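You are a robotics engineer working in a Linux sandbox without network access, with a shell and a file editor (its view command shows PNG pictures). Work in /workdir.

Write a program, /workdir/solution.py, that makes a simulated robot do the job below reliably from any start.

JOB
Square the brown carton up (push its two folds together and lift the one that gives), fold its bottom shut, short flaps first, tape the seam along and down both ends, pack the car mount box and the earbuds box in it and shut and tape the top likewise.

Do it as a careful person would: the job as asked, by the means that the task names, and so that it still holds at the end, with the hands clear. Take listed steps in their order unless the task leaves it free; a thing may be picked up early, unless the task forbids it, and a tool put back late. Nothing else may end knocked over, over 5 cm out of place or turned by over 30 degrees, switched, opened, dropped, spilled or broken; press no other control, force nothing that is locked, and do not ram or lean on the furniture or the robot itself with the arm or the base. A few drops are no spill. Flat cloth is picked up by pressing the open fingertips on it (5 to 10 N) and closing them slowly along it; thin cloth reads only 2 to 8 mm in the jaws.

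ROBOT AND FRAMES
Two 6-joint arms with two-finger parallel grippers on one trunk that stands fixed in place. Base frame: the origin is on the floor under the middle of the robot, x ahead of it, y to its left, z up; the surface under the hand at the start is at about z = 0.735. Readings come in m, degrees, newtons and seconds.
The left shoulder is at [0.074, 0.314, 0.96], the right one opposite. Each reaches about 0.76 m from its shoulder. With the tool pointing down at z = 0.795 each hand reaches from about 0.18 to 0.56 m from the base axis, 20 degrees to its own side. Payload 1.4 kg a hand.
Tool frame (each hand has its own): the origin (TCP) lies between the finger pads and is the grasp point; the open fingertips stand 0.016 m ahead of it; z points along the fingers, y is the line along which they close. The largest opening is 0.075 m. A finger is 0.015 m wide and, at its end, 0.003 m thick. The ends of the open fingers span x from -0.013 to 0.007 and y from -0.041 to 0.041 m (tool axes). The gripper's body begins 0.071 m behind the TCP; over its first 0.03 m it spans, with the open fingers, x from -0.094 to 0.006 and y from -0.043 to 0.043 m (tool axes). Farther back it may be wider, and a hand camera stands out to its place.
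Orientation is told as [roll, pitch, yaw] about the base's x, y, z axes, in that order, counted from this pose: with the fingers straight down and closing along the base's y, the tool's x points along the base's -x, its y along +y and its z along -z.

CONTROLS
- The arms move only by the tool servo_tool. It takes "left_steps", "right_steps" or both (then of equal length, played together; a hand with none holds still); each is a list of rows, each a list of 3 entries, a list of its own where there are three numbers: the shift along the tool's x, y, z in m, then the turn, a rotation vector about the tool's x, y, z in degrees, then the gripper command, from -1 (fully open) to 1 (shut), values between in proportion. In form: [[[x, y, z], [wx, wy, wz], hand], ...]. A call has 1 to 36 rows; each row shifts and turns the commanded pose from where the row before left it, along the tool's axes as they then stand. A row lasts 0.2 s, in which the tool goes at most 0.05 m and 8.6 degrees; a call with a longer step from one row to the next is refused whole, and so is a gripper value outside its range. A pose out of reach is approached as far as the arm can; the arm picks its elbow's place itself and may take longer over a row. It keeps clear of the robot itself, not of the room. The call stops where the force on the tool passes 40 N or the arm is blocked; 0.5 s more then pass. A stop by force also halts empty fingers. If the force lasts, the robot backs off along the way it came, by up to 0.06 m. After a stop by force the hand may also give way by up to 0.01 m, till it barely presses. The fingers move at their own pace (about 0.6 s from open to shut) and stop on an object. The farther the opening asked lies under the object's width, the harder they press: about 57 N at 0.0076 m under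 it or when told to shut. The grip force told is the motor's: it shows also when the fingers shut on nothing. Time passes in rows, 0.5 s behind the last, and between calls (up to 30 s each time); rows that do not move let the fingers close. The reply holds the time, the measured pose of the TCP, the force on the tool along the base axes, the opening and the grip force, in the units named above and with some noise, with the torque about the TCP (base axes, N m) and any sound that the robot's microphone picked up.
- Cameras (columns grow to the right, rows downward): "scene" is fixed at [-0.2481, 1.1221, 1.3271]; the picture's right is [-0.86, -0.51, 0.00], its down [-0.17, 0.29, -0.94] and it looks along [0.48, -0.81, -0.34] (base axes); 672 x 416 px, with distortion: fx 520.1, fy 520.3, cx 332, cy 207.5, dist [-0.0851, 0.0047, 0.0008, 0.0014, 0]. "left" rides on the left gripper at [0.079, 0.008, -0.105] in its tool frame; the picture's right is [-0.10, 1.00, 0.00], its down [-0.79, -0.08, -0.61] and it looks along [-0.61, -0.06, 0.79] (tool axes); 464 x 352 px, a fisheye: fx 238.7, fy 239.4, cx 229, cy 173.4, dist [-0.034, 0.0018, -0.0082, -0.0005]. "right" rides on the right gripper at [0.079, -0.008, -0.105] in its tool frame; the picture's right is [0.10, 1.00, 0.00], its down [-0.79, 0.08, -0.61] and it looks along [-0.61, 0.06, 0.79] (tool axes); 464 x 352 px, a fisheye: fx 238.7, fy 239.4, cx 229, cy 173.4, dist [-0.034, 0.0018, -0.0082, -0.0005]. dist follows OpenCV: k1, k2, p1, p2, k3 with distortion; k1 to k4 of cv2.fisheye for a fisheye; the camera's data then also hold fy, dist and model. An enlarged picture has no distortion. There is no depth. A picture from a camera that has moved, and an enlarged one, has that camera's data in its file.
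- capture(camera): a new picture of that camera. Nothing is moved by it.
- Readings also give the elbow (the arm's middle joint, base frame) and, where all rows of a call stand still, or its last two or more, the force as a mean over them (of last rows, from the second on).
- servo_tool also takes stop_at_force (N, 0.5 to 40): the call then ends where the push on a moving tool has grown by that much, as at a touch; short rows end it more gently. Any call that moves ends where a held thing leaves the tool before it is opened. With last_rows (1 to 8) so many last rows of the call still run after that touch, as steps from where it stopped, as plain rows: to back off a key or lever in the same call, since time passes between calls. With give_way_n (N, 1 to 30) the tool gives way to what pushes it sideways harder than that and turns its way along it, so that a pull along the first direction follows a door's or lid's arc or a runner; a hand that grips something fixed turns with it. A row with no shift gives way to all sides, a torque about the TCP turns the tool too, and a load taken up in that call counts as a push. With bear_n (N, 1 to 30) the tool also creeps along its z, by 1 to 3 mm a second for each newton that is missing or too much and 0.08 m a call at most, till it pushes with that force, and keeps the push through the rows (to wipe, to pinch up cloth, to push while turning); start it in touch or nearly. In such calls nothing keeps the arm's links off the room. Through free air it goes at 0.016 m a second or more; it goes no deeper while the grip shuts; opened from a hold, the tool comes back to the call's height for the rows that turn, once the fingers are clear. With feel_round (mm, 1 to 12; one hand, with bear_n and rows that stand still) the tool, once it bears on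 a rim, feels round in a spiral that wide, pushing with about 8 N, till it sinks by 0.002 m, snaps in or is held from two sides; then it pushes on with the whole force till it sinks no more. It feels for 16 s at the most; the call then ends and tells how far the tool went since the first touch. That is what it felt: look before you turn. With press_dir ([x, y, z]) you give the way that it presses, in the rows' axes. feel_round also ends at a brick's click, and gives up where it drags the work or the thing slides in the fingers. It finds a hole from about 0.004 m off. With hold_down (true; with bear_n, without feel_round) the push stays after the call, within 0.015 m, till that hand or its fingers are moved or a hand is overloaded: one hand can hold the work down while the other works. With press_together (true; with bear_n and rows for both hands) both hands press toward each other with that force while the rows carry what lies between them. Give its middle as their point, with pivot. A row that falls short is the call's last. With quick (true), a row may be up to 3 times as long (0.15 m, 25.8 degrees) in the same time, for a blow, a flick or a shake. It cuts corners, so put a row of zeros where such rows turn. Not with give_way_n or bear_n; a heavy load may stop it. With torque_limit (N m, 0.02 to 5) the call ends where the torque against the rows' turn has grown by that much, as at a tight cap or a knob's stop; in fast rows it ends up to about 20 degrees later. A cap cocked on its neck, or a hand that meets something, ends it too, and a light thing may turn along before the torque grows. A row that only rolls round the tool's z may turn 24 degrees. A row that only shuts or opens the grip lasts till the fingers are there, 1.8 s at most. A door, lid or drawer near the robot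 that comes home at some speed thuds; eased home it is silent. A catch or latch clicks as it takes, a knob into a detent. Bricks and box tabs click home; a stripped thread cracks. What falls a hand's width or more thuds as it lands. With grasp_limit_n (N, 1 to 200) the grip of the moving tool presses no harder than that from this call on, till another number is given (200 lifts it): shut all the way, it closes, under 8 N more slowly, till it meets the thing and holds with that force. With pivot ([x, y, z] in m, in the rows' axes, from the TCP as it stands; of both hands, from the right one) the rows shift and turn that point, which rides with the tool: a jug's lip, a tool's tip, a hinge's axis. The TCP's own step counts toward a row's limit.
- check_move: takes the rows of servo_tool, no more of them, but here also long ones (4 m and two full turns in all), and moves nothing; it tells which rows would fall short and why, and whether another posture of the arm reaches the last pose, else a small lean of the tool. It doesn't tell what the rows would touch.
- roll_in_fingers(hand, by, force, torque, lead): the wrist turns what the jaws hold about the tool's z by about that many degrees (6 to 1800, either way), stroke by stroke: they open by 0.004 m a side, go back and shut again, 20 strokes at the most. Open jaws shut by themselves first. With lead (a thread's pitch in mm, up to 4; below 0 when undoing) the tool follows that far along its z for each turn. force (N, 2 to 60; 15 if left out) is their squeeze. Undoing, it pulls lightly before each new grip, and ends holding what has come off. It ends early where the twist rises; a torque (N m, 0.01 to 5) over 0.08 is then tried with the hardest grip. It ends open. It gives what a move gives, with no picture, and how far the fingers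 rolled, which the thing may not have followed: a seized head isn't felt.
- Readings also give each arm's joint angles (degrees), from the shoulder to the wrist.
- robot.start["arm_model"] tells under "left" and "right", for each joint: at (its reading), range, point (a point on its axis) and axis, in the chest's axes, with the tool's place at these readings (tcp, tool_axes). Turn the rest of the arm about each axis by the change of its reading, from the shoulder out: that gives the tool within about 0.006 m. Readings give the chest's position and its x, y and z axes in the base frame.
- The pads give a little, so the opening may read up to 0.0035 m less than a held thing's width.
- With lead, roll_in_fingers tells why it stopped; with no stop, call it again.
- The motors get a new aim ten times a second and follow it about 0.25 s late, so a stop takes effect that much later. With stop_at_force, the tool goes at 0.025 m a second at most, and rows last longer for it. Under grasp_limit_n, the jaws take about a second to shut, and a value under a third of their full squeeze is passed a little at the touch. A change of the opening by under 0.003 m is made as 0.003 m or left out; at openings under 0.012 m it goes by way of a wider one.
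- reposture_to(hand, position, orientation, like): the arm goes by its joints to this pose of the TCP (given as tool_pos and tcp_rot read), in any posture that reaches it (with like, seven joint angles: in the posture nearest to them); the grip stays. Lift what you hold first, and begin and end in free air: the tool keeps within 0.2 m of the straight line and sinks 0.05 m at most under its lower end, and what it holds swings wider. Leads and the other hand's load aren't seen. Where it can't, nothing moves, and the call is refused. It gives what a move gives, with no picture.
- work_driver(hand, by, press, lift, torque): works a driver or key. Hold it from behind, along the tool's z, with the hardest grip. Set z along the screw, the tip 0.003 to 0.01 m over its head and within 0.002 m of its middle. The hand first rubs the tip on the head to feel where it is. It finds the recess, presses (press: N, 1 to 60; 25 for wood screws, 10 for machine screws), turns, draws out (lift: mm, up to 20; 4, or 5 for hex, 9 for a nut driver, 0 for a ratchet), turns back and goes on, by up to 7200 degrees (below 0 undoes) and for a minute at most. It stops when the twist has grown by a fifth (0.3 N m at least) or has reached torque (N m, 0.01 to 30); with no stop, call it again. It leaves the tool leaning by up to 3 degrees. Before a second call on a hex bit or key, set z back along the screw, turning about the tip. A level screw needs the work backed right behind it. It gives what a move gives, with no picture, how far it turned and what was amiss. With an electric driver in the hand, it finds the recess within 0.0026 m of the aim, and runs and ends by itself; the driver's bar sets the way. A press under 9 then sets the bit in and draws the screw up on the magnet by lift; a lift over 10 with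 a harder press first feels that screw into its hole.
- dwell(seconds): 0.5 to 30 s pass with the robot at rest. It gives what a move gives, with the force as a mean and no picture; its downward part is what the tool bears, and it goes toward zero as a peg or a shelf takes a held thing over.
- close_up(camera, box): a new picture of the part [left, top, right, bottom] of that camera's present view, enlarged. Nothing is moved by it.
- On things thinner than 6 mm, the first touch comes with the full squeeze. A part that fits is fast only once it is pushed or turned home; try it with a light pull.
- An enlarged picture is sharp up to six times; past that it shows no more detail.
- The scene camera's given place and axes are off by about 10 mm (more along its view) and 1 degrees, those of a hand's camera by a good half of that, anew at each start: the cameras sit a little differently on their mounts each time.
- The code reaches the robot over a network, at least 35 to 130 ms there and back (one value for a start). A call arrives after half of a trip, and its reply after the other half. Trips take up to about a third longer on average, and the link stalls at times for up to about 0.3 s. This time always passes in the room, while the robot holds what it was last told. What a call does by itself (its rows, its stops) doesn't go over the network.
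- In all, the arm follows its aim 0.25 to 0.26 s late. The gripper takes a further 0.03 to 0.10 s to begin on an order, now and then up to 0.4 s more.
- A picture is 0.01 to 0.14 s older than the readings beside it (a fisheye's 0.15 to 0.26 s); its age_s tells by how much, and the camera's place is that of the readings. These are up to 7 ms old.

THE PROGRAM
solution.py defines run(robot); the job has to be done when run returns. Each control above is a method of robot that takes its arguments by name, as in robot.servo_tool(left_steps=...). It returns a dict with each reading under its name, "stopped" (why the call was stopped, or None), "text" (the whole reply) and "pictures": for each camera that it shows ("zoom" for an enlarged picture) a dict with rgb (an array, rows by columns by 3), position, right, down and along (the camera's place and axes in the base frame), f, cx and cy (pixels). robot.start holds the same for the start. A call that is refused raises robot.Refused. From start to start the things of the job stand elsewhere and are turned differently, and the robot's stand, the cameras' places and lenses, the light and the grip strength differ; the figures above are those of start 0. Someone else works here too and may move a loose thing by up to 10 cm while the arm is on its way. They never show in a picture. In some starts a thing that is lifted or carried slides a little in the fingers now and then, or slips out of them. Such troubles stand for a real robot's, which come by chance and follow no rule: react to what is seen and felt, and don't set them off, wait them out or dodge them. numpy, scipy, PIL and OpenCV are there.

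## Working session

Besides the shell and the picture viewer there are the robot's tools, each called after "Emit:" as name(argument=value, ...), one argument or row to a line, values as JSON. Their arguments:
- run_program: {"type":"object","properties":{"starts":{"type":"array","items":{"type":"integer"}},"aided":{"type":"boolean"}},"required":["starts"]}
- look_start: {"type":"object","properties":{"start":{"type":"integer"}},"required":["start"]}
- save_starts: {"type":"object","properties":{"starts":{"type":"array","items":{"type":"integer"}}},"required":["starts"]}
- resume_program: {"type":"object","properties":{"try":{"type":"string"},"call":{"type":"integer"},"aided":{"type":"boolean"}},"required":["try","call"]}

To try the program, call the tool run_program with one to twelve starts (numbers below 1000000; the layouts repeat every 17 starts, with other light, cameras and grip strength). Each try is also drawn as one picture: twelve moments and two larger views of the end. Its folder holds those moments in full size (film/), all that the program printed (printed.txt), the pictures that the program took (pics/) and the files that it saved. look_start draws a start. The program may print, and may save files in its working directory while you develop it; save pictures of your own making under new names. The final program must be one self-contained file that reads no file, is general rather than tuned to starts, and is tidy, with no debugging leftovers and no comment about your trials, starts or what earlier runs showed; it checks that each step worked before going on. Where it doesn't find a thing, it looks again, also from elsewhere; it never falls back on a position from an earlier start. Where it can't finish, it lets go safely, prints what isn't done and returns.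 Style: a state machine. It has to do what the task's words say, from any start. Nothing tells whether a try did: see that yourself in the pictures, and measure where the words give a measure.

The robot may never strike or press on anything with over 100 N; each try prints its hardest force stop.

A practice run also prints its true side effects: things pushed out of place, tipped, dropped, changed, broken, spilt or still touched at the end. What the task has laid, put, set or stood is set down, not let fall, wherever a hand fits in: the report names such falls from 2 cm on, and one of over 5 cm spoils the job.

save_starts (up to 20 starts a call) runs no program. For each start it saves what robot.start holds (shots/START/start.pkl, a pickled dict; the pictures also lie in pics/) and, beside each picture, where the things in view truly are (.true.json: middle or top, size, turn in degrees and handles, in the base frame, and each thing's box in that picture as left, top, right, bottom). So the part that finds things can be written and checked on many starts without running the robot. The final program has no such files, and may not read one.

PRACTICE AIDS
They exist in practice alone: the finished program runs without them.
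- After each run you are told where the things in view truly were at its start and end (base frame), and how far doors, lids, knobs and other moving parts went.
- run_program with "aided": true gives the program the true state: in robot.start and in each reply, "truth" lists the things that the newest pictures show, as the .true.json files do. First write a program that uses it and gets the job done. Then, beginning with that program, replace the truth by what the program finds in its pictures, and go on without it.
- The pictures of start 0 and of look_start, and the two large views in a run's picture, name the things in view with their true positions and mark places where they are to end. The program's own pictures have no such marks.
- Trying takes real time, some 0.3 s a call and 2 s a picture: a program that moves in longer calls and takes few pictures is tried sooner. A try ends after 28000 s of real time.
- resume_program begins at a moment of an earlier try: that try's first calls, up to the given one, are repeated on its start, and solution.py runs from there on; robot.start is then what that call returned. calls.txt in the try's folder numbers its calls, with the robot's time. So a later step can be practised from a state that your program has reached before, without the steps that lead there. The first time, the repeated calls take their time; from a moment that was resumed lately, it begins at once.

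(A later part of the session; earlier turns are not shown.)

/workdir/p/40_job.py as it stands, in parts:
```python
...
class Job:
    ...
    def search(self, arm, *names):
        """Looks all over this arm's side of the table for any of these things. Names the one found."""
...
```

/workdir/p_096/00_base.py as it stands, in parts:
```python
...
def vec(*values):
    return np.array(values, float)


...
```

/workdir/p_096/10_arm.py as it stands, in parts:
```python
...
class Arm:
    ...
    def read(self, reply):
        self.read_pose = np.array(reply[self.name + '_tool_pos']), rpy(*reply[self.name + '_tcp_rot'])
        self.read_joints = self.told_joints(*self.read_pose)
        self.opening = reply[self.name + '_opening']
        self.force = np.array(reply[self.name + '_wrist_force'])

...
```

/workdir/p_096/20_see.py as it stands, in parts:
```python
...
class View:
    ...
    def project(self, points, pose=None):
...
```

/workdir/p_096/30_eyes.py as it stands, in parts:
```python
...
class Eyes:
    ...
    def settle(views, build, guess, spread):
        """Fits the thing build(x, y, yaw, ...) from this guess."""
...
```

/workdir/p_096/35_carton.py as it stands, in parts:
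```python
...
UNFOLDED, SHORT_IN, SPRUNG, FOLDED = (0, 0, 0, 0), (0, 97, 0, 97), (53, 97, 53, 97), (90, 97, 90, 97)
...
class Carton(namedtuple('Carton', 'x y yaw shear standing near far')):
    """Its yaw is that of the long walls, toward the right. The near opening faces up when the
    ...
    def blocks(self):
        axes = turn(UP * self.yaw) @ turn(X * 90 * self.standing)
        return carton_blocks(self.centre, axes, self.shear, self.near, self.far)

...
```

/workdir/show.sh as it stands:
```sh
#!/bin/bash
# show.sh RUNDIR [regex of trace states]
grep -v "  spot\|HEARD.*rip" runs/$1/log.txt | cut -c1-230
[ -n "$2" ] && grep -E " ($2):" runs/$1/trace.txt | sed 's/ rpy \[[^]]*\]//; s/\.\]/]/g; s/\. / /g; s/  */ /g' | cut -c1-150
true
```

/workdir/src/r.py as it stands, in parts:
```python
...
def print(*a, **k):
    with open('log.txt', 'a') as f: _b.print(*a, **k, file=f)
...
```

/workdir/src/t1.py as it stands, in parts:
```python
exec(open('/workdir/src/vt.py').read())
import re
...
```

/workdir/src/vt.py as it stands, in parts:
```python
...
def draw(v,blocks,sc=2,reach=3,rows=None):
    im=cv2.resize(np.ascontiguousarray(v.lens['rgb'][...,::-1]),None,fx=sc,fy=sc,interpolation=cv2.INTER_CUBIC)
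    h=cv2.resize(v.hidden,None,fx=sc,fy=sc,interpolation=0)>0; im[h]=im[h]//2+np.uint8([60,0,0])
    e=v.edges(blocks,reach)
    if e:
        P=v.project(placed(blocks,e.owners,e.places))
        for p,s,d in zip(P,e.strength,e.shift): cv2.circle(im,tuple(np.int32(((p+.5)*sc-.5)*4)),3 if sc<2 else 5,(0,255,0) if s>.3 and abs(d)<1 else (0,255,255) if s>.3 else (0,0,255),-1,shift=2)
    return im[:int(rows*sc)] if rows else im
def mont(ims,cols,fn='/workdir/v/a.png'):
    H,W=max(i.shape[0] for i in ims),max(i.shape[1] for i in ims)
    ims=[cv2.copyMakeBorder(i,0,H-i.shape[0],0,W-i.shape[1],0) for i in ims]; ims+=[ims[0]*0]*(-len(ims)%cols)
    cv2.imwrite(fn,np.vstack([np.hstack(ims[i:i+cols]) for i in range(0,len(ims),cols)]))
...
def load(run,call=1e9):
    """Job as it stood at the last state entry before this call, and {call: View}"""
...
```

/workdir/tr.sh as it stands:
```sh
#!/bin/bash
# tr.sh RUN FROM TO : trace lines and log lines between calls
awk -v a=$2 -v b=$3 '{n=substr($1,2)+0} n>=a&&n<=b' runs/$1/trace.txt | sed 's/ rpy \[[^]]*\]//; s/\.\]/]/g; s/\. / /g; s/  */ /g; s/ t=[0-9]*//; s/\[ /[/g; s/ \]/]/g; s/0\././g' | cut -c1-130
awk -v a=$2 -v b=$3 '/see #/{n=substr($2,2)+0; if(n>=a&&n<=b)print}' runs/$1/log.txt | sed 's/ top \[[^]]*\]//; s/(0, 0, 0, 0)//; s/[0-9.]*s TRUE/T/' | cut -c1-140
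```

```bash
cd /workdir; for d in runs/097_start*; do echo -n "$d: "; awk '/== place_flat/{f=1} /== square/{exit} f&&/see #/{printf "%s %s %s) ", $4,$5,$7}' $d/log.txt | cut -c1-150; grep "TROUBLE\|STOPPED" $d/log.txt|cut -c1-150; done; ./tr.sh 097_start31 53 85
```

```text
runs/097_start20: (0.323 -0.225 -90) (0.372 -0.187 -79) (0.418 -0.154 -89) 
STOPPED 43.0 stopped in row 3 (left hand): the held thing left the tool; the commanded pose is now the measured one
TROUBLE t=43 call 30 stopped in row 3 (left hand): the held thing left the tool; the commanded pose is now the measured one
runs/097_start21: (0.314 -0.241 -101) (0.423 -0.152 -88) 
runs/097_start23: (0.493 -0.128 -91) (0.473 -0.130 -91) (0.448 -0.129 -91) 
runs/097_start24: (0.473 -0.089 -90) (0.459 -0.091 -89) (0.452 -0.091 -89) 
runs/097_start26: (0.379 -0.085 -76) (0.399 -0.089 -76) (0.425 -0.099 -89) 
runs/097_start27: (0.385 -0.205 -11) (0.392 -0.176 -48) (0.400 -0.142 -91) (0.419 -0.137 -91) 
runs/097_start28: (0.399 -0.069 -86) (0.422 -0.105 -88) (0.429 -0.115 -88) 
runs/097_start30: (0.478 -0.232 -89) (0.444 -0.158 -89) (0.443 -0.148 -89) 
runs/097_start31: (0.375 -0.188 -86) (0.408 -0.160 -88) (0.425 -0.150 -90) 
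STOPPED 110.2 stopped in row 1 (right hand): the force on the tool passed its limit at 40 N (the readings are from after the stop); the commanded pose
TROUBLE t=110 call 85 stopped in row 1 (right hand): the force on the tool passed its limit at 40 N (the readings are from after the stop); the comman
runs/097_start33: (0.444 -0.095 -30) (0.442 -0.137 -75) (0.447 -0.142 -93) 
runs/097_start34: (0.441 -0.095 -90) 
TROUBLE t=72 call 52 the carton does not open
#53 look:1008 l n=11 p [.28 .174 1.001] err [-0 2 1] rot [-0 0 -0] F [1 1 -0] o .075 L5/0
#53 look:1008 r n=11 p [.248 -.409 1.05] err [-1 -0 1] rot [-0 0 -0] F [4 -1 2] o .075 L4/0
#56 slide:1333 l n=10 p [.37 -.042 .807] err [-1 1 -1] rot [0 -0 0] F [-3 5 1] o .000 L5/0
#56 slide:1333 r n=10 p [.376 -.333 .807] err [-4 1 -1] rot [0 0 -0] F [-0 -2 2] o .000 L3/0
#57 slide:1334 l n=4 p [.366 -.039 .751] err [-5 4 3] rot [1 0 0] F [0 1 12] o .000 L40/6
#57 slide:1334 r n=4 p [.376 -.332 .752] err [-4 1 4] rot [-0 0 -0] F [-4 1 12] o .000 L20/2
#58 slide:1336 l n=14 p [.445 .013 .75] err [6 3 1] rot [-0 -1 0] F [-3 -2 6] o .000 L36/6
#58 slide:1336 r n=14 p [.416 -.287 .753] err [-14 -7 2] rot [-2 3 0] F [-8 -4 12] o .000 L34/6
#59 slide:1337 l n=1 p [.445 .013 .75] err [6 3 1] rot [-0 -1 0] F [-4 -1 7] o .000 L35/6
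#59 slide:1337 r n=1 p [.417 -.287 .753] err [-14 -7 2] rot [-2 3 0] F [-6 -4 10] o .000 L34/6
#60 slide:1337 l n=1 p [.446 .015 .75] err [7 5 1] rot [0 -1 0] F [-3 -1 8] o .000 L34/6
#60 slide:1337 r n=1 p [.461 -.26 .762] err [31 20 12] rot [4 -6 2] F [-4 -1 2] o .000 L9/1
#61 slide:1338 l n=9 p [.44 .01 .812] err [0 0 3] rot [-0 -0 0] F [0 0 -3] o .000 L11/1
#61 slide:1338 r n=9 p [.43 -.28 .813] err [0 0 2] rot [0 -0 -0] F [1 0 -2] o .000 L9/1
#62 look:1008 l n=8 p [.265 .157 1.052] err [-1 0 2] rot [-0 -0 0] F [3 -1 1] o .075 L5/1
#62 look:1008 r n=8 p [.307 -.354 1.051] err [-1 1 1] rot [-0 -0 0] F [0 0 -2] o .075 L6/1
#65 slide:1333 l n=9 p [.405 -.016 .808] err [-1 -1 -0] rot [-0 -0 -0] F [-0 1 2] o .000 L4/0
#65 slide:1333 r n=9 p [.41 -.305 .809] err [-1 0 0] rot [-0 0 -0] F [3 -1 -0] o .000 L7/0
#66 slide:1334 l n=4 p [.4 -.011 .751] err [-6 4 3] rot [1 1 0] F [-1 0 10] o .000 L40/5
#66 slide:1334 r n=4 p [.407 -.306 .753] err [-4 -1 4] rot [-0 1 -0] F [-0 1 12] o .000 L23/2
#67 slide:1336 l n=8 p [.438 .01 .75] err [0 0 1] rot [0 0 -0] F [-5 1 8] o .000 L38/6
#67 slide:1336 r n=8 p [.424 -.284 .753] err [-9 -4 2] rot [-1 2 -0] F [-6 -6 9] o .000 L30/5
#68 slide:1337 l n=1 p [.438 .01 .75] err [0 0 1] rot [1 0 -0] F [-7 1 8] o .000 L38/6
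#68 slide:1337 r n=1 p [.424 -.284 .753] err [-9 -4 2] rot [-1 2 -0] F [-5 -4 10] o .000 L29/5
#69 slide:1337 l n=1 p [.438 .011 .75] err [1 1 1] rot [1 0 0] F [-6 -1 8] o .000 L38/5
#69 slide:1337 r n=1 p [.453 -.262 .755] err [21 18 4] rot [3 -4 1] F [-3 -1 2] o .000 L8/1
#70 slide:1338 l n=8 p [.436 .009 .813] err [-1 -1 4] rot [-0 -0 -0] F [-2 1 -1] o .000 L10/1
#70 slide:1338 r n=8 p [.434 -.279 .814] err [1 1 3] rot [0 -1 0] F [-0 0 -2] o .000 L8/0
#71 look:1008 l n=8 p [.265 .157 1.049] err [-2 0 -1] rot [0 0 0] F [1 0 1] o .075 L4/1
#71 look:1008 r n=8 p [.307 -.355 1.049] err [-1 0 -1] rot [0 -0 0] F [-1 0 -3] o .075 L7/1
#74 square:1382 l n=10 p [.427 .053 .823] err [0 -0 2] rot [0 -0 -0] F [-5 1 1] o .000 L4/0
#74 square:1382 r n=10 p [.422 -.362 .821] err [-1 -1 -0] rot [0 0 0] F [-6 3 -1] o .009 L2/1
#75 square:1383 l n=3 p [.424 .054 .76] err [-3 1 -1] rot [0 1 -0] F [0 -1 2] o .000 L6/1
#75 square:1383 r n=3 p [.421 -.362 .761] err [-3 -1 -0] rot [0 0 0] F [-1 -0 2] o .009 L7/1
#76 square:1384 l n=4 p [.421 .058 .74] err [-5 5 1] rot [1 1 0] F [-3 2 6] o .000 L23/2
#76 square:1384 r n=4 p [.42 -.364 .745] err [-3 -3 6] rot [-0 0 0] F [-1 -1 9] o .009 L25/1
#77 square:1386 l n=8 p [.421 .056 .742] err [-0 -2 3] rot [-0 -0 -0] F [3 -1 -0] o .000 L0/1
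#77 square:1386 r n=8 p [.42 -.321 .75] err [-0 3 3] rot [1 -0 0] F [6 -4 -2] o .009 L8/0
#78 square:1389 r n=2 p [.416 -.312 .746] err [-4 9 1] rot [2 1 -0] F [-0 -1 3] o .009 L16/2
#79 square:1393 l n=4 p [.421 .054 .742] err [-1 -2 4] rot [-0 -0 -0] F [2 6 0] o .000 L16/2
#79 square:1393 r n=4 p [.418 -.304 .782] err [-1 6 6] rot [2 -1 -0] F [-2 -5 0] o .009 L26/4
#80 square:1393 l n=3 p [.421 .053 .742] err [-1 -2 4] rot [-0 -0 -0] F [1 6 1] o .000 L21/3
#80 square:1393 r n=3 p [.418 -.301 .804] err [-0 6 4] rot [1 -0 -0] F [-4 -6 -0] o .009 L31/5
#81 square:1393 l n=3 p [.421 .053 .742] err [-1 -3 4] rot [-0 -0 -0] F [0 6 1] o .000 L26/4
#81 square:1393 r n=3 p [.42 -.296 .828] err [2 6 4] rot [1 -0 -0] F [-2 -8 -1] o .010 L35/6
#82 square:1393 l n=1 p [.421 .053 .742] err [-0 -3 4] rot [-0 -0 -0] F [-3 9 1] o .000 L33/6
#82 square:1393 r n=1 p [.421 -.293 .838] err [2 6 4] rot [1 -1 -0] F [2 -11 0] o .010 L40/7
#83 square:1393 l n=1 p [.421 .052 .743] err [-0 -3 4] rot [-1 -0 -0] F [-1 11 0] o .000 L40/7
#83 square:1393 r n=1 p [.419 -.293 .838] err [1 7 5] rot [1 -0 -0] F [-2 -12 1] o .010 L46/9
#84 square:1393 l n=1 p [.421 .052 .743] err [-0 -4 4] rot [-1 -0 -0] F [-1 12 0] o .000 L48/9
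#84 square:1393 r n=1 p [.419 -.292 .839] err [1 8 5] rot [1 -0 -0] F [1 -13 2] o .010 L53/12
#85 square:1393 l n=1 p [.42 .052 .742] err [-2 -4 3] rot [0 -0 -1] F [1 2 1] o .000 L0/0
#85 square:1393 r n=1 p [.419 -.284 .838] err [1 15 4] rot [2 -0 1] F [-1 -3 -0] o .009 L0/0
  see #55 q=0.97 (0.375 -0.188 yaw -86 sh 2 ly ) T [ 0.374 -0.183  0.748] yaw -85 wall 2 {}
  see #64 q=0.96 (0.408 -0.160 yaw -88 sh 2 ly ) T [ 0.406 -0.158  0.748] yaw -87 wall 2 {}
  see #73 q=0.96 (0.425 -0.150 yaw -90 sh 2 ly ) T [ 0.423 -0.146  0.747] yaw -90 wall 2 {}
```

```bash
cd /workdir && ./tr.sh 097_start34 38 85 | grep -v "look\|lift_clear\|free_hands" | cut -c1-110;  ./tr.sh 097_start31 95 112 | grep "square"| cut -c1-110; for d in runs/09[67]_start*; do echo -n "${d#runs/}: "; awk '/square:/&&/ l /{split($3,a,":"); if(a[2]==p)n++; else {if(n>1||q==4)printf "%d ",n; n=1; q++; if(a[2]<p)q=1}; p=a[2]}' $d/trace.txt; echo; done | paste - - - -
```

```text
#39 square:1382 l n=9 p [.441 .112 .819] err [-1 3 -2] rot [0 0 -0] F [-2 1 2] o .000 L5/1
#39 square:1382 r n=9 p [.438 -.306 .821] err [-2 -1 -1] rot [-0 1 -0] F [-7 2 -0] o .010 L2/1
#40 square:1383 l n=3 p [.44 .111 .758] err [-1 3 -3] rot [0 0 0] F [-1 1 1] o .000 L5/1
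#40 square:1383 r n=3 p [.436 -.306 .759] err [-3 -1 -2] rot [-0 1 -0] F [0 -1 1] o .010 L5/1
#41 square:1384 l n=4 p [.436 .113 .738] err [-5 5 -1] rot [1 1 0] F [-5 1 8] o .000 L19/1
#41 square:1384 r n=4 p [.436 -.304 .745] err [-4 1 6] rot [0 0 1] F [2 0 9] o .010 L26/2
#42 square:1386 l n=8 p [.436 .112 .739] err [-0 -1 3] rot [-1 0 0] F [2 1 4] o .000 L8/1
#42 square:1386 r n=8 p [.436 -.262 .751] err [-0 2 4] rot [0 -0 0] F [2 -2 -1] o .010 L8/1
#43 square:1389 r n=2 p [.431 -.252 .746] err [-5 10 1] rot [2 1 0] F [-2 -2 4] o .010 L15/2
#44 square:1393 l n=4 p [.436 .111 .739] err [0 -1 4] rot [-1 0 0] F [2 5 2] o .000 L14/1
#44 square:1393 r n=4 p [.434 -.246 .777] err [0 4 3] rot [1 -1 0] F [6 -9 -2] o .011 L28/4
#45 square:1393 l n=3 p [.436 .11 .74] err [0 -2 4] rot [-1 0 0] F [1 6 2] o .000 L18/2
#45 square:1393 r n=3 p [.436 -.244 .799] err [2 3 2] rot [1 -1 -0] F [2 -8 -1] o .011 L34/5
#46 square:1393 l n=3 p [.436 .11 .74] err [0 -2 4] rot [-1 0 0] F [2 8 2] o .000 L22/3
#46 square:1393 r n=3 p [.439 -.239 .823] err [4 3 3] rot [1 -1 0] F [-0 -9 -1] o .011 L38/6
#47 square:1393 l n=1 p [.436 .109 .74] err [0 -2 4] rot [-1 0 0] F [2 10 3] o .000 L29/4
#47 square:1393 r n=1 p [.439 -.237 .834] err [5 3 5] rot [1 -2 0] F [0 -11 -1] o .011 L43/7
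#48 square:1393 l n=1 p [.437 .109 .74] err [1 -3 5] rot [-1 0 0] F [-1 11 1] o .000 L35/6
#48 square:1393 r n=1 p [.439 -.236 .834] err [5 4 4] rot [1 -1 0] F [1 -14 2] o .011 L49/9
#49 square:1393 l n=1 p [.437 .109 .74] err [1 -3 5] rot [-2 -0 0] F [2 12 1] o .000 L43/7
#49 square:1393 r n=1 p [.438 -.235 .834] err [4 5 4] rot [1 -1 0] F [-0 -16 2] o .011 L56/11
#50 square:1393 l n=1 p [.437 .108 .741] err [1 -4 5] rot [-2 -0 0] F [-1 16 -0] o .000 L52/9
#50 square:1393 r n=1 p [.438 -.235 .834] err [4 5 5] rot [1 -1 0] F [2 -19 5] o .011 L64/13
#51 square:1393 l n=1 p [.437 .108 .741] err [1 -4 5] rot [-2 -0 -0] F [3 17 -1] o .000 L61/11
#51 square:1393 r n=1 p [.436 -.235 .829] err [1 5 -1] rot [1 -0 0] F [0 -20 4] o .011 L75/16
#52 square:1397 l n=11 p [.436 .114 .738] err [0 2 2] rot [-0 -0 0] F [3 -1 5] o .000 L18/3
#52 square:1397 r n=11 p [.431 -.25 .745] err [-4 2 5] rot [0 1 -0] F [-4 2 4] o .010 L10/1
#66 slide:1333 l n=7 p [.444 .072 .808] err [-2 1 -0] rot [0 0 -0] F [-2 2 1] o .000 L7/1
#66 slide:1333 r n=7 p [.441 -.219 .808] err [-2 0 0] rot [-0 0 0] F [0 0 2] o .000 L7/1
#67 slide:1334 l n=4 p [.44 .074 .75] err [-6 3 2] rot [0 1 -0] F [-1 -0 10] o .000 L37/5
#67 slide:1334 r n=4 p [.439 -.22 .753] err [-4 -1 5] rot [-0 1 -0] F [-1 1 14] o .000 L29/3
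#68 slide:1336 l n=8 p [.431 .057 .749] err [-2 8 1] rot [1 0 1] F [-0 6 9] o .000 L45/7
#68 slide:1336 r n=8 p [.436 -.24 .755] err [-1 0 4] rot [0 -0 -0] F [4 4 5] o .000 L41/8
#69 slide:1337 l n=1 p [.431 .057 .749] err [-2 8 1] rot [1 0 1] F [0 4 10] o .000 L45/7
#69 slide:1337 r n=1 p [.435 -.24 .754] err [-1 -0 4] rot [-0 -0 -0] F [4 5 5] o .000 L40/7
#70 slide:1338 l n=9 p [.439 .056 .811] err [5 6 3] rot [1 -1 0] F [3 -1 -3] o .000 L10/1
#70 slide:1338 r n=9 p [.437 -.237 .814] err [1 4 3] rot [1 -0 0] F [-0 -0 -2] o .000 L8/0
#74 square:1382 l n=9 p [.441 .119 .819] err [-2 1 -2] rot [0 0 0] F [-1 0 1] o .000 L4/1
#74 square:1382 r n=9 p [.434 -.296 .821] err [-2 0 -0] rot [0 1 0] F [-4 2 1] o .009 L2/0
#75 square:1383 l n=3 p [.441 .119 .76] err [-2 1 -1] rot [0 0 0] F [1 -1 3] o .000 L6/1
#75 square:1383 r n=3 p [.434 -.297 .76] err [-2 -0 -1] rot [0 0 0] F [1 0 1] o .009 L6/1
#76 square:1384 l n=4 p [.436 .122 .738] err [-7 5 -1] rot [1 2 0] F [-5 1 7] o .000 L19/2
#76 square:1384 r n=4 p [.433 -.299 .745] err [-2 -2 6] rot [-1 0 0] F [-1 -0 9] o .009 L25/1
#77 square:1386 l n=7 p [.435 .12 .739] err [-1 -2 3] rot [-1 0 0] F [2 1 1] o .000 L1/1
#77 square:1386 r n=7 p [.433 -.255 .752] err [-1 4 5] rot [1 -0 0] F [0 -1 -0] o .009 L7/1
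#78 square:1389 r n=2 p [.43 -.246 .746] err [-3 9 1] rot [1 1 0] F [2 -3 3] o .009 L14/2
#79 square:1393 l n=4 p [.435 .118 .739] err [0 -2 4] rot [-1 -0 -0] F [3 6 1] o .000 L14/2
#79 square:1393 r n=4 p [.428 -.238 .777] err [-1 6 3] rot [2 -0 -0] F [1 -6 -2] o .010 L25/4
#80 square:1393 l n=3 p [.435 .118 .739] err [-0 -2 4] rot [-1 -0 -0] F [2 6 -0] o .000 L19/2
#80 square:1393 r n=3 p [.43 -.233 .801] err [1 8 3] rot [2 -0 0] F [-0 -5 -2] o .010 L29/4
#81 square:1393 l n=3 p [.435 .118 .74] err [0 -2 4] rot [-1 -0 -0] F [-0 8 0] o .000 L23/3
#81 square:1393 r n=3 p [.43 -.226 .825] err [1 10 4] rot [2 -0 0] F [0 -7 -1] o .010 L31/5
#82 square:1393 l n=1 p [.435 .117 .74] err [0 -3 4] rot [-1 -1 -0] F [2 6 -1] o .000 L28/4
#82 square:1393 r n=1 p [.429 -.212 .838] err [1 22 7] rot [4 -0 1] F [2 -5 -1] o .010 L26/4
#83 square:1399 l n=18 p [.434 .117 .739] err [-2 -3 3] rot [-2 1 -0] F [-3 1 4] o .000 L15/2
#83 square:1399 r n=18 p [.432 -.009 .875] err [-1 16 9] rot [4 -0 1] F [-5 -3 4] o .009 L21/3
#85 square:1402 l n=9 p [.435 .12 .738] err [-1 -0 2] rot [-1 1 0] F [-2 1 6] o .000 L22/4
#85 square:1402 r n=9 p [.431 -.14 .897] err [0 3 4] rot [1 -0 0] F [2 1 -1] o .009 L6/0
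  see #38 q=0.87 (0.441 -0.095 yaw -90 sh 2 ly ) T [ 0.435 -0.085  0.747] yaw -90 wall 2 {}
  see #62 q=0.87 (0.444 -0.076 yaw -92 sh 2 ly ) T [ 0.437 -0.065  0.747] yaw -91 wall 2 {}
  see #65 q=0.93 (0.445 -0.074 yaw -91 sh 2 ly ) T [ 0.437 -0.066  0.747] yaw -91 wall 2 {}
  see #73 q=0.85 (0.440 -0.086 yaw -91 sh 2 ly ) T [ 0.433 -0.077  0.747] yaw -91 wall 2 {}
#107 square:1382 l n=9 p [.437 .076 .828] err [-0 1 -1] rot [0 0 0] F [-3 1 1] o .000 L4/0
#107 square:1382 r n=9 p [.424 -.337 .828] err [-2 1 -1] rot [0 0 -0] F [-5 2 1] o .009 L2/0
#108 square:1383 l n=3 p [.435 .077 .758] err [-2 1 -3] rot [0 0 0] F [-5 1 2] o .000 L5/1
#108 square:1383 r n=3 p [.425 -.338 .76] err [-2 0 -1] rot [0 0 0] F [-1 0 1] o .009 L6/1
#109 square:1384 l n=4 p [.429 .081 .74] err [-7 6 1] rot [1 2 0] F [-2 2 7] o .000 L22/2
#109 square:1384 r n=4 p [.425 -.341 .745] err [-2 -3 6] rot [-0 0 -0] F [-2 1 8] o .009 L24/1
#110 square:1386 l n=7 p [.429 .079 .742] err [-0 -2 3] rot [-0 0 -0] F [3 -0 0] o .000 L0/1
#110 square:1386 r n=7 p [.426 -.297 .749] err [0 4 3] rot [0 -0 0] F [4 -2 -2] o .009 L8/0
#111 square:1389 r n=2 p [.423 -.293 .745] err [-3 4 1] rot [1 1 -0] F [-3 -4 7] o .009 L19/3
#112 square:1393 l n=4 p [.429 .078 .742] err [-0 -1 4] rot [-1 -0 -0] F [1 6 2] o .000 L15/2
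#112 square:1393 r n=4 p [.421 -.286 .781] err [1 5 4] rot [1 -0 -0] F [4 -7 -0] o .009 L27/4
096_start12: 1 5 	096_start20: 1 6 	096_start21: 	096_start22: 1 5 
096_start25: 1 6 	096_start29: 1 6 	096_start31: 1 7 	096_start32: 1 7 
096_start34: 1 8 1 8 1 7 	096_start35: 1 5 	096_start36: 1 6 	096_start37: 1 5 
097_start20: 1 7 	097_start21: 1 7 	097_start23: 1 6 	097_start24: 1 6 
097_start26: 1 6 	097_start27: 1 6 	097_start28: 1 5 	097_start30: 1 5 
097_start31: 1 7 1 3 	097_start33: 1 5 	097_start34: 1 8 1 4 	
```

```bash
cd /workdir && ls runs/096_start20/film runs/096_start35/film; python3 -c "
from PIL import Image
print(Image.open('runs/096_start35/film.png').size)"; ./show.sh 096_start20 | sed -n '/== tape t=4/,/== turn_over/p' | cut -c1-200; grep -n "HEARD" runs/096_start20/log.txt | cut -c1-100
```

```text
runs/096_start20/film:
00_0s.png
01_41s.png
02_80s.png
03_136s.png
04_214s.png
05_298s.png
06_412s.png
07_569s.png
08_744s.png
09_919s.png
10_1078s.png
11_1246s.png

runs/096_start35/film:
00_0s.png
01_40s.png
02_66s.png
03_108s.png
04_165s.png
05_237s.png
06_297s.png
07_412s.png
08_571s.png
09_751s.png
10_833s.png
11_961s.png
(1280, 1000)
== tape t=474 call 299
  see #303 q=0.75 (0.445 -0.002 yaw -96 sh 88 UP (90, 97, 90, 97)) 1.3s TRUE [ 0.455 -0.001  0.867] yaw 89 top [ 0. -0. -1.] wall 91 {'kb': 91, 'kt': -2, 'fb': 91, 'ft': 2, 'lb': 98, 'lt': 1, 'rb': 99
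  hold #316 tape gun px 21189 same 0.42
HEARD 527.7 snap
  see #349 q=0.59 (0.451 -0.008 yaw -92 sh 90 UP (90, 97, 90, 97)) 7.9s TRUE [ 0.455 -0.006  0.867] yaw 89 top [ 0.  0. -1.] wall 91 {'kb': 91, 'fb': 91, 'lb': 98, 'lt': 1, 'rb': 99}
TROUBLE t=564 call 355 the tape has not stuck
tape: the tape has not stuck
!! reach left [0.387 0.093 1.085] [ -0. -24. -60.] [ 30.  21.  51.  87.  78. -28.] 1.2
!! reach left [0.385 0.097 1.101] [  3. -25. -61.] [ 31.  19.  51.  87.  80. -28.] 1.2
  see #365 q=0.62 (0.452 -0.007 yaw -92 sh 91 UP (90, 97, 90, 97)) 6.0s TRUE [ 0.455 -0.006  0.867] yaw 89 top [ 0.  0. -1.] wall 91 {'kb': 91, 'fb': 91, 'lb': 98, 'lt': 1, 'rb': 99}
== tape t=586 call 371
  see #375 q=0.72 (0.444 -0.006 yaw -95 sh 90 UP (90, 97, 90, 97)) 1.3s TRUE [ 0.458 -0.006  0.867] yaw 89 top [-0. -0. -1.] wall 91 {'kb': 91, 'kt': -2, 'fb': 91, 'ft': 3, 'lb': 98, 'lt': 1, 'rb': 99
  hold #388 tape gun px 21445 same 0.44
HEARD 637.6 snap
  see #421 q=0.68 (0.455 -0.013 yaw -92 sh 90 UP (90, 97, 90, 97)) 6.6s TRUE [ 0.458 -0.012  0.867] yaw 88 top [ 0. -0. -1.] wall 91 {'kb': 91, 'kt': -1, 'fb': 91, 'ft': 1, 'lb': 98, 'rb': 99}
TROUBLE t=672 call 427 the tape has not stuck
tape: the tape has not stuck
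  see #437 q=0.70 (0.455 -0.007 yaw -92 sh 90 UP (90, 97, 90, 97)) 5.8s TRUE [ 0.458 -0.012  0.867] yaw 88 top [ 0. -0. -1.] wall 91 {'kb': 91, 'kt': -1, 'fb': 91, 'ft': 1, 'lb': 98, 'rb': 99}
== tape t=693 call 443
  see #447 q=0.68 (0.457 -0.013 yaw -91 sh 88 UP (90, 97, 90, 97)) 1.6s TRUE [ 0.46  -0.012  0.867] yaw 88 top [ 0.  0. -1.] wall 91 {'kb': 91, 'kt': -3, 'fb': 91, 'ft': 3, 'lb': 98, 'rb': 99}
  hold #460 tape gun px 21428 same 0.44
HEARD 745.2 snap
  see #493 q=0.71 (0.456 -0.026 yaw -91 sh 91 UP (90, 97, 90, 97)) 7.6s TRUE [ 0.46  -0.023  0.867] yaw 89 top [ 0. -0. -1.] wall 91 {'kb': 91, 'kt': -1, 'fb': 91, 'ft': 1, 'lb': 98, 'rb': 99}
== turn_over t=779 call 495
55:HEARD 384.0 rip
56:HEARD 385.0 rip
57:HEARD 390.1 rip
58:HEARD 391.3 rip
59:HEARD 392.5 rip
60:HEARD 393.6 rip
61:HEARD 399.9 rip
62:HEARD 401.3 rip
63:HEARD 402.4 rip
64:HEARD 403.4 snap
78:HEARD 506.8 rip
79:HEARD 514.0 snap, rip
80:HEARD 515.1 rip
81:HEARD 516.3 rip
82:HEARD 518.1 rip
83:HEARD 523.2 rip
84:HEARD 524.6 rip
85:HEARD 525.8 rip
86:HEARD 527.7 snap
100:HEARD 616.6 rip
101:HEARD 623.9 snap, rip
102:HEARD 625.0 rip
103:HEARD 626.2 rip
104:HEARD 632.9 rip
105:HEARD 634.3 rip
106:HEARD 635.4 rip
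107:HEARD 637.6 snap
119:HEARD 724.5 rip
120:HEARD 725.5 rip
121:HEARD 726.5 rip
122:HEARD 728.5 rip
123:HEARD 731.8 rip
124:HEARD 732.9 rip
125:HEARD 734.1 rip
126:HEARD 740.6 rip
127:HEARD 742.0 rip
128:HEARD 743.1 rip
129:HEARD 745.2 snap
171:HEARD 1052.9 rip
172:HEARD 1053.9 rip
173:HEARD 1054.8 rip
174:HEARD 1055.8 rip
175:HEARD 1060.3 rip
176:HEARD 1061.4 rip
177:HEARD 1069.1 rip
178:HEARD 1070.5 rip
179:HEARD 1071.6 rip
180:HEARD 1073.9 snap
193:HEARD 1165.6 rip
194:HEARD 1166.5 rip
195:HEARD 1167.5 rip
196:HEARD 1168.5 rip
197:HEARD 1172.8 rip
198:HEARD 1174.0 rip
199:HEARD 1175.1 rip
200:HEARD 1181.5 rip
201:HEARD 1182.8 rip
202:HEARD 1184.0 rip
203:HEARD 1186.2 snap
```

View /workdir/runs/096_start35/film.png

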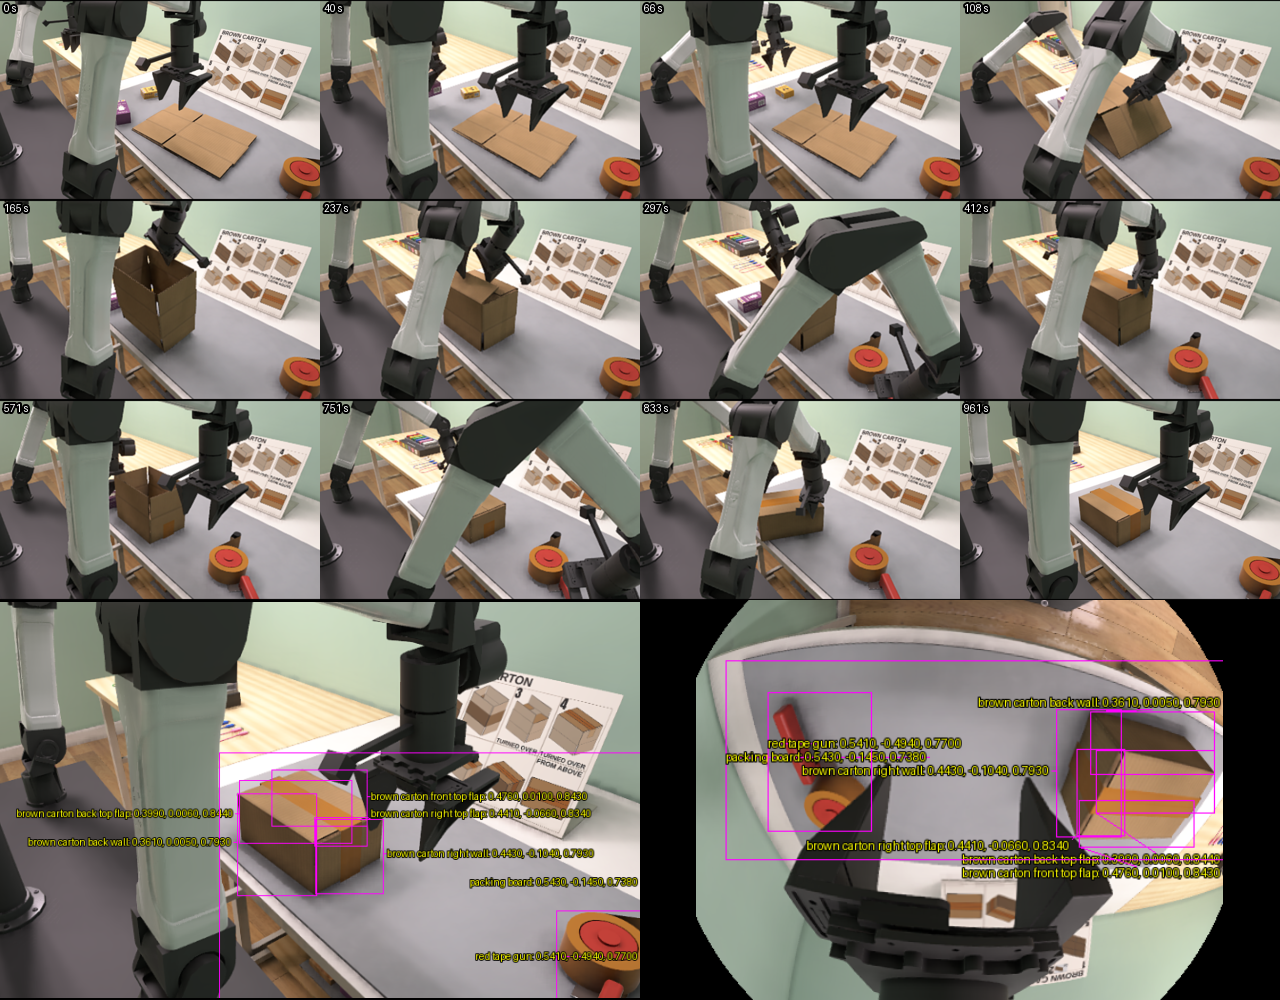

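```bash
cd /workdir && ./tr.sh 096_start20 316 336 | cut -c1-110;  ./tr.sh 096_start20 460 472 | cut -c1-110; grep "roll" runs/096_start20/trace.txt | sed -n '24,34p' | cut -c1-20; python3 - <<'P'
exec(open('src/vt.py').read())
job,V=load('096_start20',300)
ims=[]
for c in V:
    if c in (351,353,355,423,425,495) : 
        v=V[c]; u=v.project(vec(.45,-.1,.9))[0].astype(int); x=np.clip(u[0]-90,0,284); y=np.clip(u[1]-70,0,200)
        im=cv2.resize(np.ascontiguousarray(v.lens['rgb'][y:y+140,x:x+180,::-1]),None,fx=2.3,fy=2.3,interpolation=cv2.INTER_CUBIC); cv2.putText(im,str(c),(5,20),0,.7,(0,255,255),2); ims.append(im)
mont(ims,3)
P
```

```text
#317 roll:1629 r n=4 p [.425 -.161 .875] err [-3 4 1] rot [1 0 -0] F [3 -3 -3] o .022 L32/6
#318 roll:1629 r n=2 p [.433 -.141 .872] err [-0 1 0] rot [0 0 -0] F [0 -1 -3] o .022 L33/6
#319 roll:1629 r n=2 p [.435 -.128 .876] err [2 0 4] rot [0 -1 0] F [1 -8 -3] o .022 L45/10
#320 roll:1629 r n=2 p [.433 -.128 .886] err [1 -1 0] rot [-0 -0 -0] F [-2 -5 -7] o .022 L51/10
#321 roll:1629 r n=2 p [.432 -.128 .904] err [1 -1 1] rot [-0 -0 -0] F [0 -6 -8] o .022 L51/10
#322 roll:1629 r n=2 p [.432 -.128 .917] err [1 -1 -0] rot [-0 -0 -0] F [0 -5 -8] o .022 L52/10
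#323 roll:1629 r n=2 p [.43 -.118 .938] err [-2 5 2] rot [0 -0 1] F [-1 -1 -8] o .022 L41/7
#324 roll:1629 r n=3 p [.439 -.105 .937] err [3 2 4] rot [0 -1 -0] F [-3 -1 -7] o .022 L35/6
#325 roll:1629 r n=2 p [.436 -.101 .936] err [3 -0 4] rot [0 -1 -0] F [-4 -3 -4] o .022 L4/1
#326 roll:1629 r n=3 p [.438 -.083 .934] err [2 -7 2] rot [-1 -0 -1] F [-2 -3 1] o .022 L26/7
#327 roll:1629 r n=3 p [.441 -.048 .935] err [3 -4 3] rot [-0 -0 -1] F [-2 -3 -0] o .022 L26/6
#328 roll:1629 r n=3 p [.445 -.021 .935] err [4 -4 3] rot [-0 -1 -1] F [-2 -4 0] o .022 L26/7
#329 run_strip:1650 l n=6 p [.45 .045 .982] err [-1 -2 0] rot [-0 -0 -0] F [-4 1 -2] o .044 L3/0
#330 run_strip:1651 l n=16 p [.318 .394 .974] err [-1 -1 -1] rot [0 0 0] F [4 2 2] o .044 L3/1
#331 roll:1629 r n=3 p [.446 .015 .935] err [2 -3 3] rot [-0 -0 -1] F [-0 -2 3] o .022 L31/8
#332 roll:1629 r n=4 p [.452 .053 .935] err [4 -4 3] rot [-0 -0 -1] F [-2 -4 1] o .022 L33/8
#333 roll:1629 r n=3 p [.455 .085 .936] err [5 -2 4] rot [0 -1 -1] F [-2 -5 -0] o .022 L34/9
#334 roll:1629 r n=2 p [.457 .107 .935] err [5 0 3] rot [1 -1 -1] F [-2 -3 0] o .022 L34/9
#335 roll:1629 r n=2 p [.448 .116 .926] err [-4 10 -6] rot [-0 1 1] F [1 3 -4] o .022 L30/4
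#336 run_strip:1659 r n=10 p [.432 -.115 1] err [-1 1 0] rot [-0 -0 -0] F [2 1 -3] o .022 L32/6
#461 roll:1629 r n=4 p [.453 -.174 .873] err [-0 3 -1] rot [1 1 -0] F [3 -2 -3] o .022 L32/6
#462 roll:1629 r n=2 p [.454 -.152 .872] err [-1 2 -0] rot [0 0 -0] F [4 -1 -4] o .022 L33/6
#463 roll:1629 r n=2 p [.449 -.136 .874] err [-7 3 1] rot [1 1 1] F [2 -8 -2] o .022 L44/8
#464 roll:1629 r n=2 p [.453 -.136 .888] err [-5 3 -1] rot [1 1 1] F [1 -4 -6] o .022 L48/9
#465 roll:1629 r n=2 p [.454 -.136 .904] err [-6 3 -1] rot [1 1 1] F [-0 -4 -7] o .022 L49/9
#466 roll:1629 r n=2 p [.455 -.135 .92] err [-5 4 2] rot [1 0 1] F [2 -6 -5] o .022 L47/9
#467 roll:1629 r n=2 p [.453 -.127 .937] err [-6 8 2] rot [1 1 1] F [1 -1 -8] o .022 L42/7
#468 roll:1629 r n=3 p [.46 -.119 .936] err [-1 0 3] rot [0 -0 -0] F [-4 -1 -8] o .022 L40/7
#469 roll:1629 r n=2 p [.455 -.116 .931] err [-3 -5 -1] rot [-0 0 -0] F [-2 -1 -3] o .022 L11/2
#470 roll:1629 r n=3 p [.457 -.093 .929] err [-2 -9 -3] rot [-1 0 -0] F [-3 -2 -1] o .022 L20/5
#471 roll:1629 r n=3 p [.457 -.06 .929] err [-1 -8 -2] rot [-1 0 -1] F [-2 -3 -0] o .022 L21/5
#472 roll:1629 r n=3 p [.458 -.033 .93] err [-1 -8 -2] rot [-1 0 -1] F [-2 -2 -1] o .022 L22/5
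#323 t=511 roll:1629
#324 t=512 roll:1629
#325 t=513 roll:1629
#326 t=514 roll:1629
#327 t=515 roll:1629
#328 t=516 roll:1629
#331 t=523 roll:1629
#332 t=525 roll:1629
#333 t=526 roll:1629
#334 t=527 roll:1629
#335 t=528 roll:1629
```

View /workdir/v/a.png

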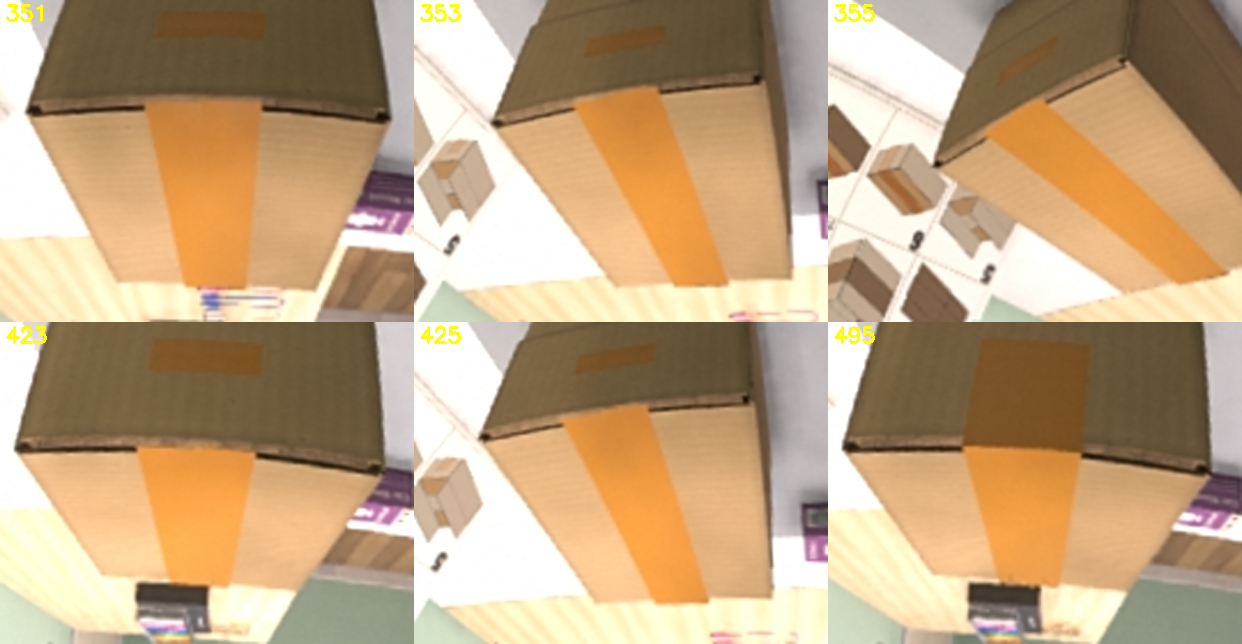

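```bash
cd /workdir && cat > src/yawstat.py <<'P'
import re,glob,sys
def parse(l):
    m=re.search(r'#(\d+) q=([\d.]+) \(([-\d.]+) ([-\d.]+) yaw ([-\d]+) sh (\d+).*?TRUE \[\s*([-\d.]+)\s+([-\d.]+).*?yaw ([-\d]+).*?wall (\d+)',l)
    return m and list(map(float,m.groups()))
w=lambda a:(a+90)%180-90
for f in sorted(glob.glob(f'/workdir/runs/{sys.argv[1]}*/log.txt')):
    L=open(f).read().split('\n'); last=None; out=[]
    for i,l in enumerate(L):
        if l.startswith('== tape'):
            nx=next((parse(x) for x in L[i+1:i+5] if 'see #' in x),None)
            if last and nx: out.append('#%d pre q%.2f %+d,%+d,%+d sh%+d | q%.2f %+d,%+d,%+d sh%+d mv%+d,%+d,%+d'%(nx[0],last[1],(last[2]-last[6])*1e3,(last[3]-last[7])*1e3,w(last[4]-last[8]),last[5]-last[9],nx[1],(nx[2]-nx[6])*1e3,(nx[3]-nx[7])*1e3,w(nx[4]-nx[8]),nx[5]-nx[9],(nx[6]-last[6])*1e3,(nx[7]-last[7])*1e3,w(nx[8]-last[8])))
        if 'see #' in l: last=parse(l) or last
    for o in out: print(f.split('/')[-2][4:],o)
P
python3 src/yawstat.py 096
```

```text
start12 #177 pre q0.73 -9,+3,+1 sh+5 | q0.85 -10,+3,+1 sh+2 mv-4,+0,+0
start12 #250 pre q0.75 -10,+2,+1 sh+3 | q0.87 -8,+0,+1 sh+1 mv+0,+0,+0
start20 #171 pre q0.87 -5,-1,-1 sh+0 | q0.81 -7,+9,+1 sh+2 mv+0,+0,+0
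start20 #223 pre q0.83 -5,-1,+0 sh-1 | q0.71 -4,+5,+0 sh+0 mv-2,+0,+0
start20 #303 pre q0.65 -3,+0,-1 sh-5 | q0.75 -10,-1,-5 sh-3 mv+2,+0,+0
start20 #375 pre q0.62 -3,-1,-1 sh+0 | q0.72 -14,+0,-4 sh-1 mv+3,+0,+0
start20 #447 pre q0.70 -3,+5,+0 sh-1 | q0.68 -3,+0,+1 sh-3 mv+2,+0,+0
start20 #642 pre q0.74 -6,+1,+0 sh+0 | q0.71 -4,+0,+1 sh+0 mv+0,+1,+0
start20 #715 pre q0.81 -5,+1,+0 sh+0 | q0.80 -4,+2,+0 sh-1 mv+0,+0,+0
start22 #171 pre q0.83 -10,+0,+0 sh-1 | q0.88 -10,+0,+0 sh-2 mv+0,+0,+0
start22 #244 pre q0.75 -9,+2,+1 sh-1 | q0.90 -10,-5,+1 sh-2 mv+3,+0,+0
start22 #437 pre q0.75 -10,+2,+0 sh-1 | q0.76 -10,+1,+0 sh+0 mv+0,+0,+0
start22 #489 pre q0.84 -11,-1,+1 sh+0 | q0.77 -9,+4,+1 sh+0 mv+0,+0,+0
start22 #562 pre q0.82 -10,-1,+0 sh+0 | q0.88 -8,-3,+0 sh-2 mv+0,+0,+0
start25 #164 pre q0.81 +0,-5,-1 sh-2 | q0.83 -1,+0,-1 sh+2 mv+0,+1,+0
start25 #237 pre q0.79 +1,-6,-1 sh-2 | q0.90 +1,-5,-1 sh-2 mv+3,+0,+0
start25 #414 pre q0.81 -1,-6,-1 sh+0 | q0.83 +0,-6,-1 sh+0 mv+0,+1,+0
start25 #466 pre q0.82 -1,-10,-1 sh+1 | q0.88 -1,-3,-1 sh+1 mv+0,+0,+0
start25 #564 pre q0.80 -1,-7,-1 sh-1 | q0.90 +0,-4,-1 sh+0 mv+0,+0,+0
start29 #196 pre q0.63 -10,+6,-1 sh+6 | q0.77 -13,+4,+2 sh+5 mv+0,+1,+0
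start29 #290 pre q0.59 -16,+3,+3 sh+7 | q0.73 -13,-1,+1 sh+3 mv+3,+0,+0
start29 #464 pre q0.70 -10,+6,+0 sh+0 | q0.75 -9,+4,+1 sh+1 mv+0,+0,+0
start29 #537 pre q0.72 -13,+2,+0 sh-1 | q0.76 -12,+3,+1 sh-2 mv+0,+0,+0
start31 #182 pre q0.63 +9,-4,-3 sh-6 | q0.75 +4,-1,+0 sh-6 mv+3,+0,+0
start31 #255 pre q0.70 +4,-2,+0 sh-7 | q0.80 +5,-1,-1 sh-7 mv-1,+0,+0
start31 #420 pre q0.70 +9,-4,-3 sh-1 | q0.78 +3,-2,+0 sh-1 mv+1,+0,+0
start31 #494 pre q0.73 +4,-4,+0 sh-1 | q0.82 +5,-2,+0 sh-3 mv+0,+0,+0
start32 #173 pre q0.80 +6,+8,+0 sh-1 | q0.85 +5,+9,+1 sh-1 mv+1,+0,+0
start32 #246 pre q0.79 +4,+9,+1 sh-1 | q0.87 +5,+8,+0 sh-2 mv-2,+0,+0
start32 #439 pre q0.62 +4,+9,-1 sh-4 | q0.80 +5,+8,+1 sh+0 mv+0,+0,+0
start32 #512 pre q0.89 +3,+5,+1 sh+0 | q0.83 +6,+5,+0 sh-1 mv+0,+0,+0
start34 #203 pre q0.77 +6,-7,+0 sh-2 | q0.83 +6,-4,+1 sh-4 mv+0,+0,+0
start35 #162 pre q0.80 -15,-6,-1 sh-1 | q0.80 -16,-6,+0 sh-2 mv+1,+0,-1
start35 #249 pre q0.68 -14,-6,+0 sh+3 | q0.81 -14,-4,+0 sh-2 mv+4,+0,+0
start35 #444 pre q0.79 -14,-6,+0 sh+0 | q0.76 -12,-5,+0 sh+0 mv+0,+0,+0
start35 #517 pre q0.79 -15,-5,+0 sh-3 | q0.80 -14,-4,+0 sh-2 mv+0,+0,+0
start36 #156 pre q0.80 -9,+4,+0 sh-2 | q0.84 -13,+11,-1 sh+0 mv+0,+0,+0
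start36 #229 pre q0.73 -8,+7,+1 sh-4 | q0.82 -9,+6,+1 sh-4 mv+3,+0,+0
start36 #390 pre q0.73 -9,+5,+0 sh+0 | q0.77 -8,+9,+1 sh+2 mv+0,+0,+0
start37 #161 pre q0.86 -3,+1,+0 sh-1 | q0.77 -4,+6,+1 sh+2 mv-2,+0,+0
start37 #234 pre q0.72 -3,-2,+1 sh+0 | q0.78 -1,-3,+1 sh-2 mv+1,+0,+0
start37 #412 pre q0.69 -5,+1,-1 sh-3 | q0.75 -3,+2,+0 sh+1 mv-1,+0,+0
start37 #485 pre q0.78 -4,+0,+0 sh-1 | q0.78 -4,+2,+1 sh-2 mv+0,+0,+0
```

```bash
cd /workdir && python3 - <<'P'
exec(open('src/vt.py').read())
job,V=load('096_start20',300)
print(job.carton)
ims=[]
for c,x in ((303,(.445,-.002,-96,88)),(303,(.451,-.001,-91,91))):
    v=V[c]; C=Carton(*x,True,FOLDED,UNFOLDED)
    m=job.eyes.settle([v],lambda *x:Carton(*x,*C[4:]).blocks(),x,[8]); print(m)
    u=v.project(vec(.45,0,.87))[0].astype(int)*3
    ims.append(draw(v,C.blocks(),3)[max(0,u[1]-280):u[1]+250,max(0,u[0]-300):u[0]+300])
mont(ims,2)
P
```

```text
Carton(x=np.float64(0.44969482909718744), y=np.float64(-0.0007948056318401583), yaw=np.float64(-91.83558174967648), shear=np.float64(86.43745021903571), standing=True, near=(90, 97, 90, 97), far=(0, 0, 0, 0))
Match(weight=np.float64(49.60000000000001), share=np.float64(0.7222222222222222), x=array([  0.445,  -0.002, -96.045,  88.504]))
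Match(weight=np.float64(45.800000000000004), share=np.float64(0.6645962732919255), x=array([  0.452,  -0.004, -90.097,  86.938]))
```

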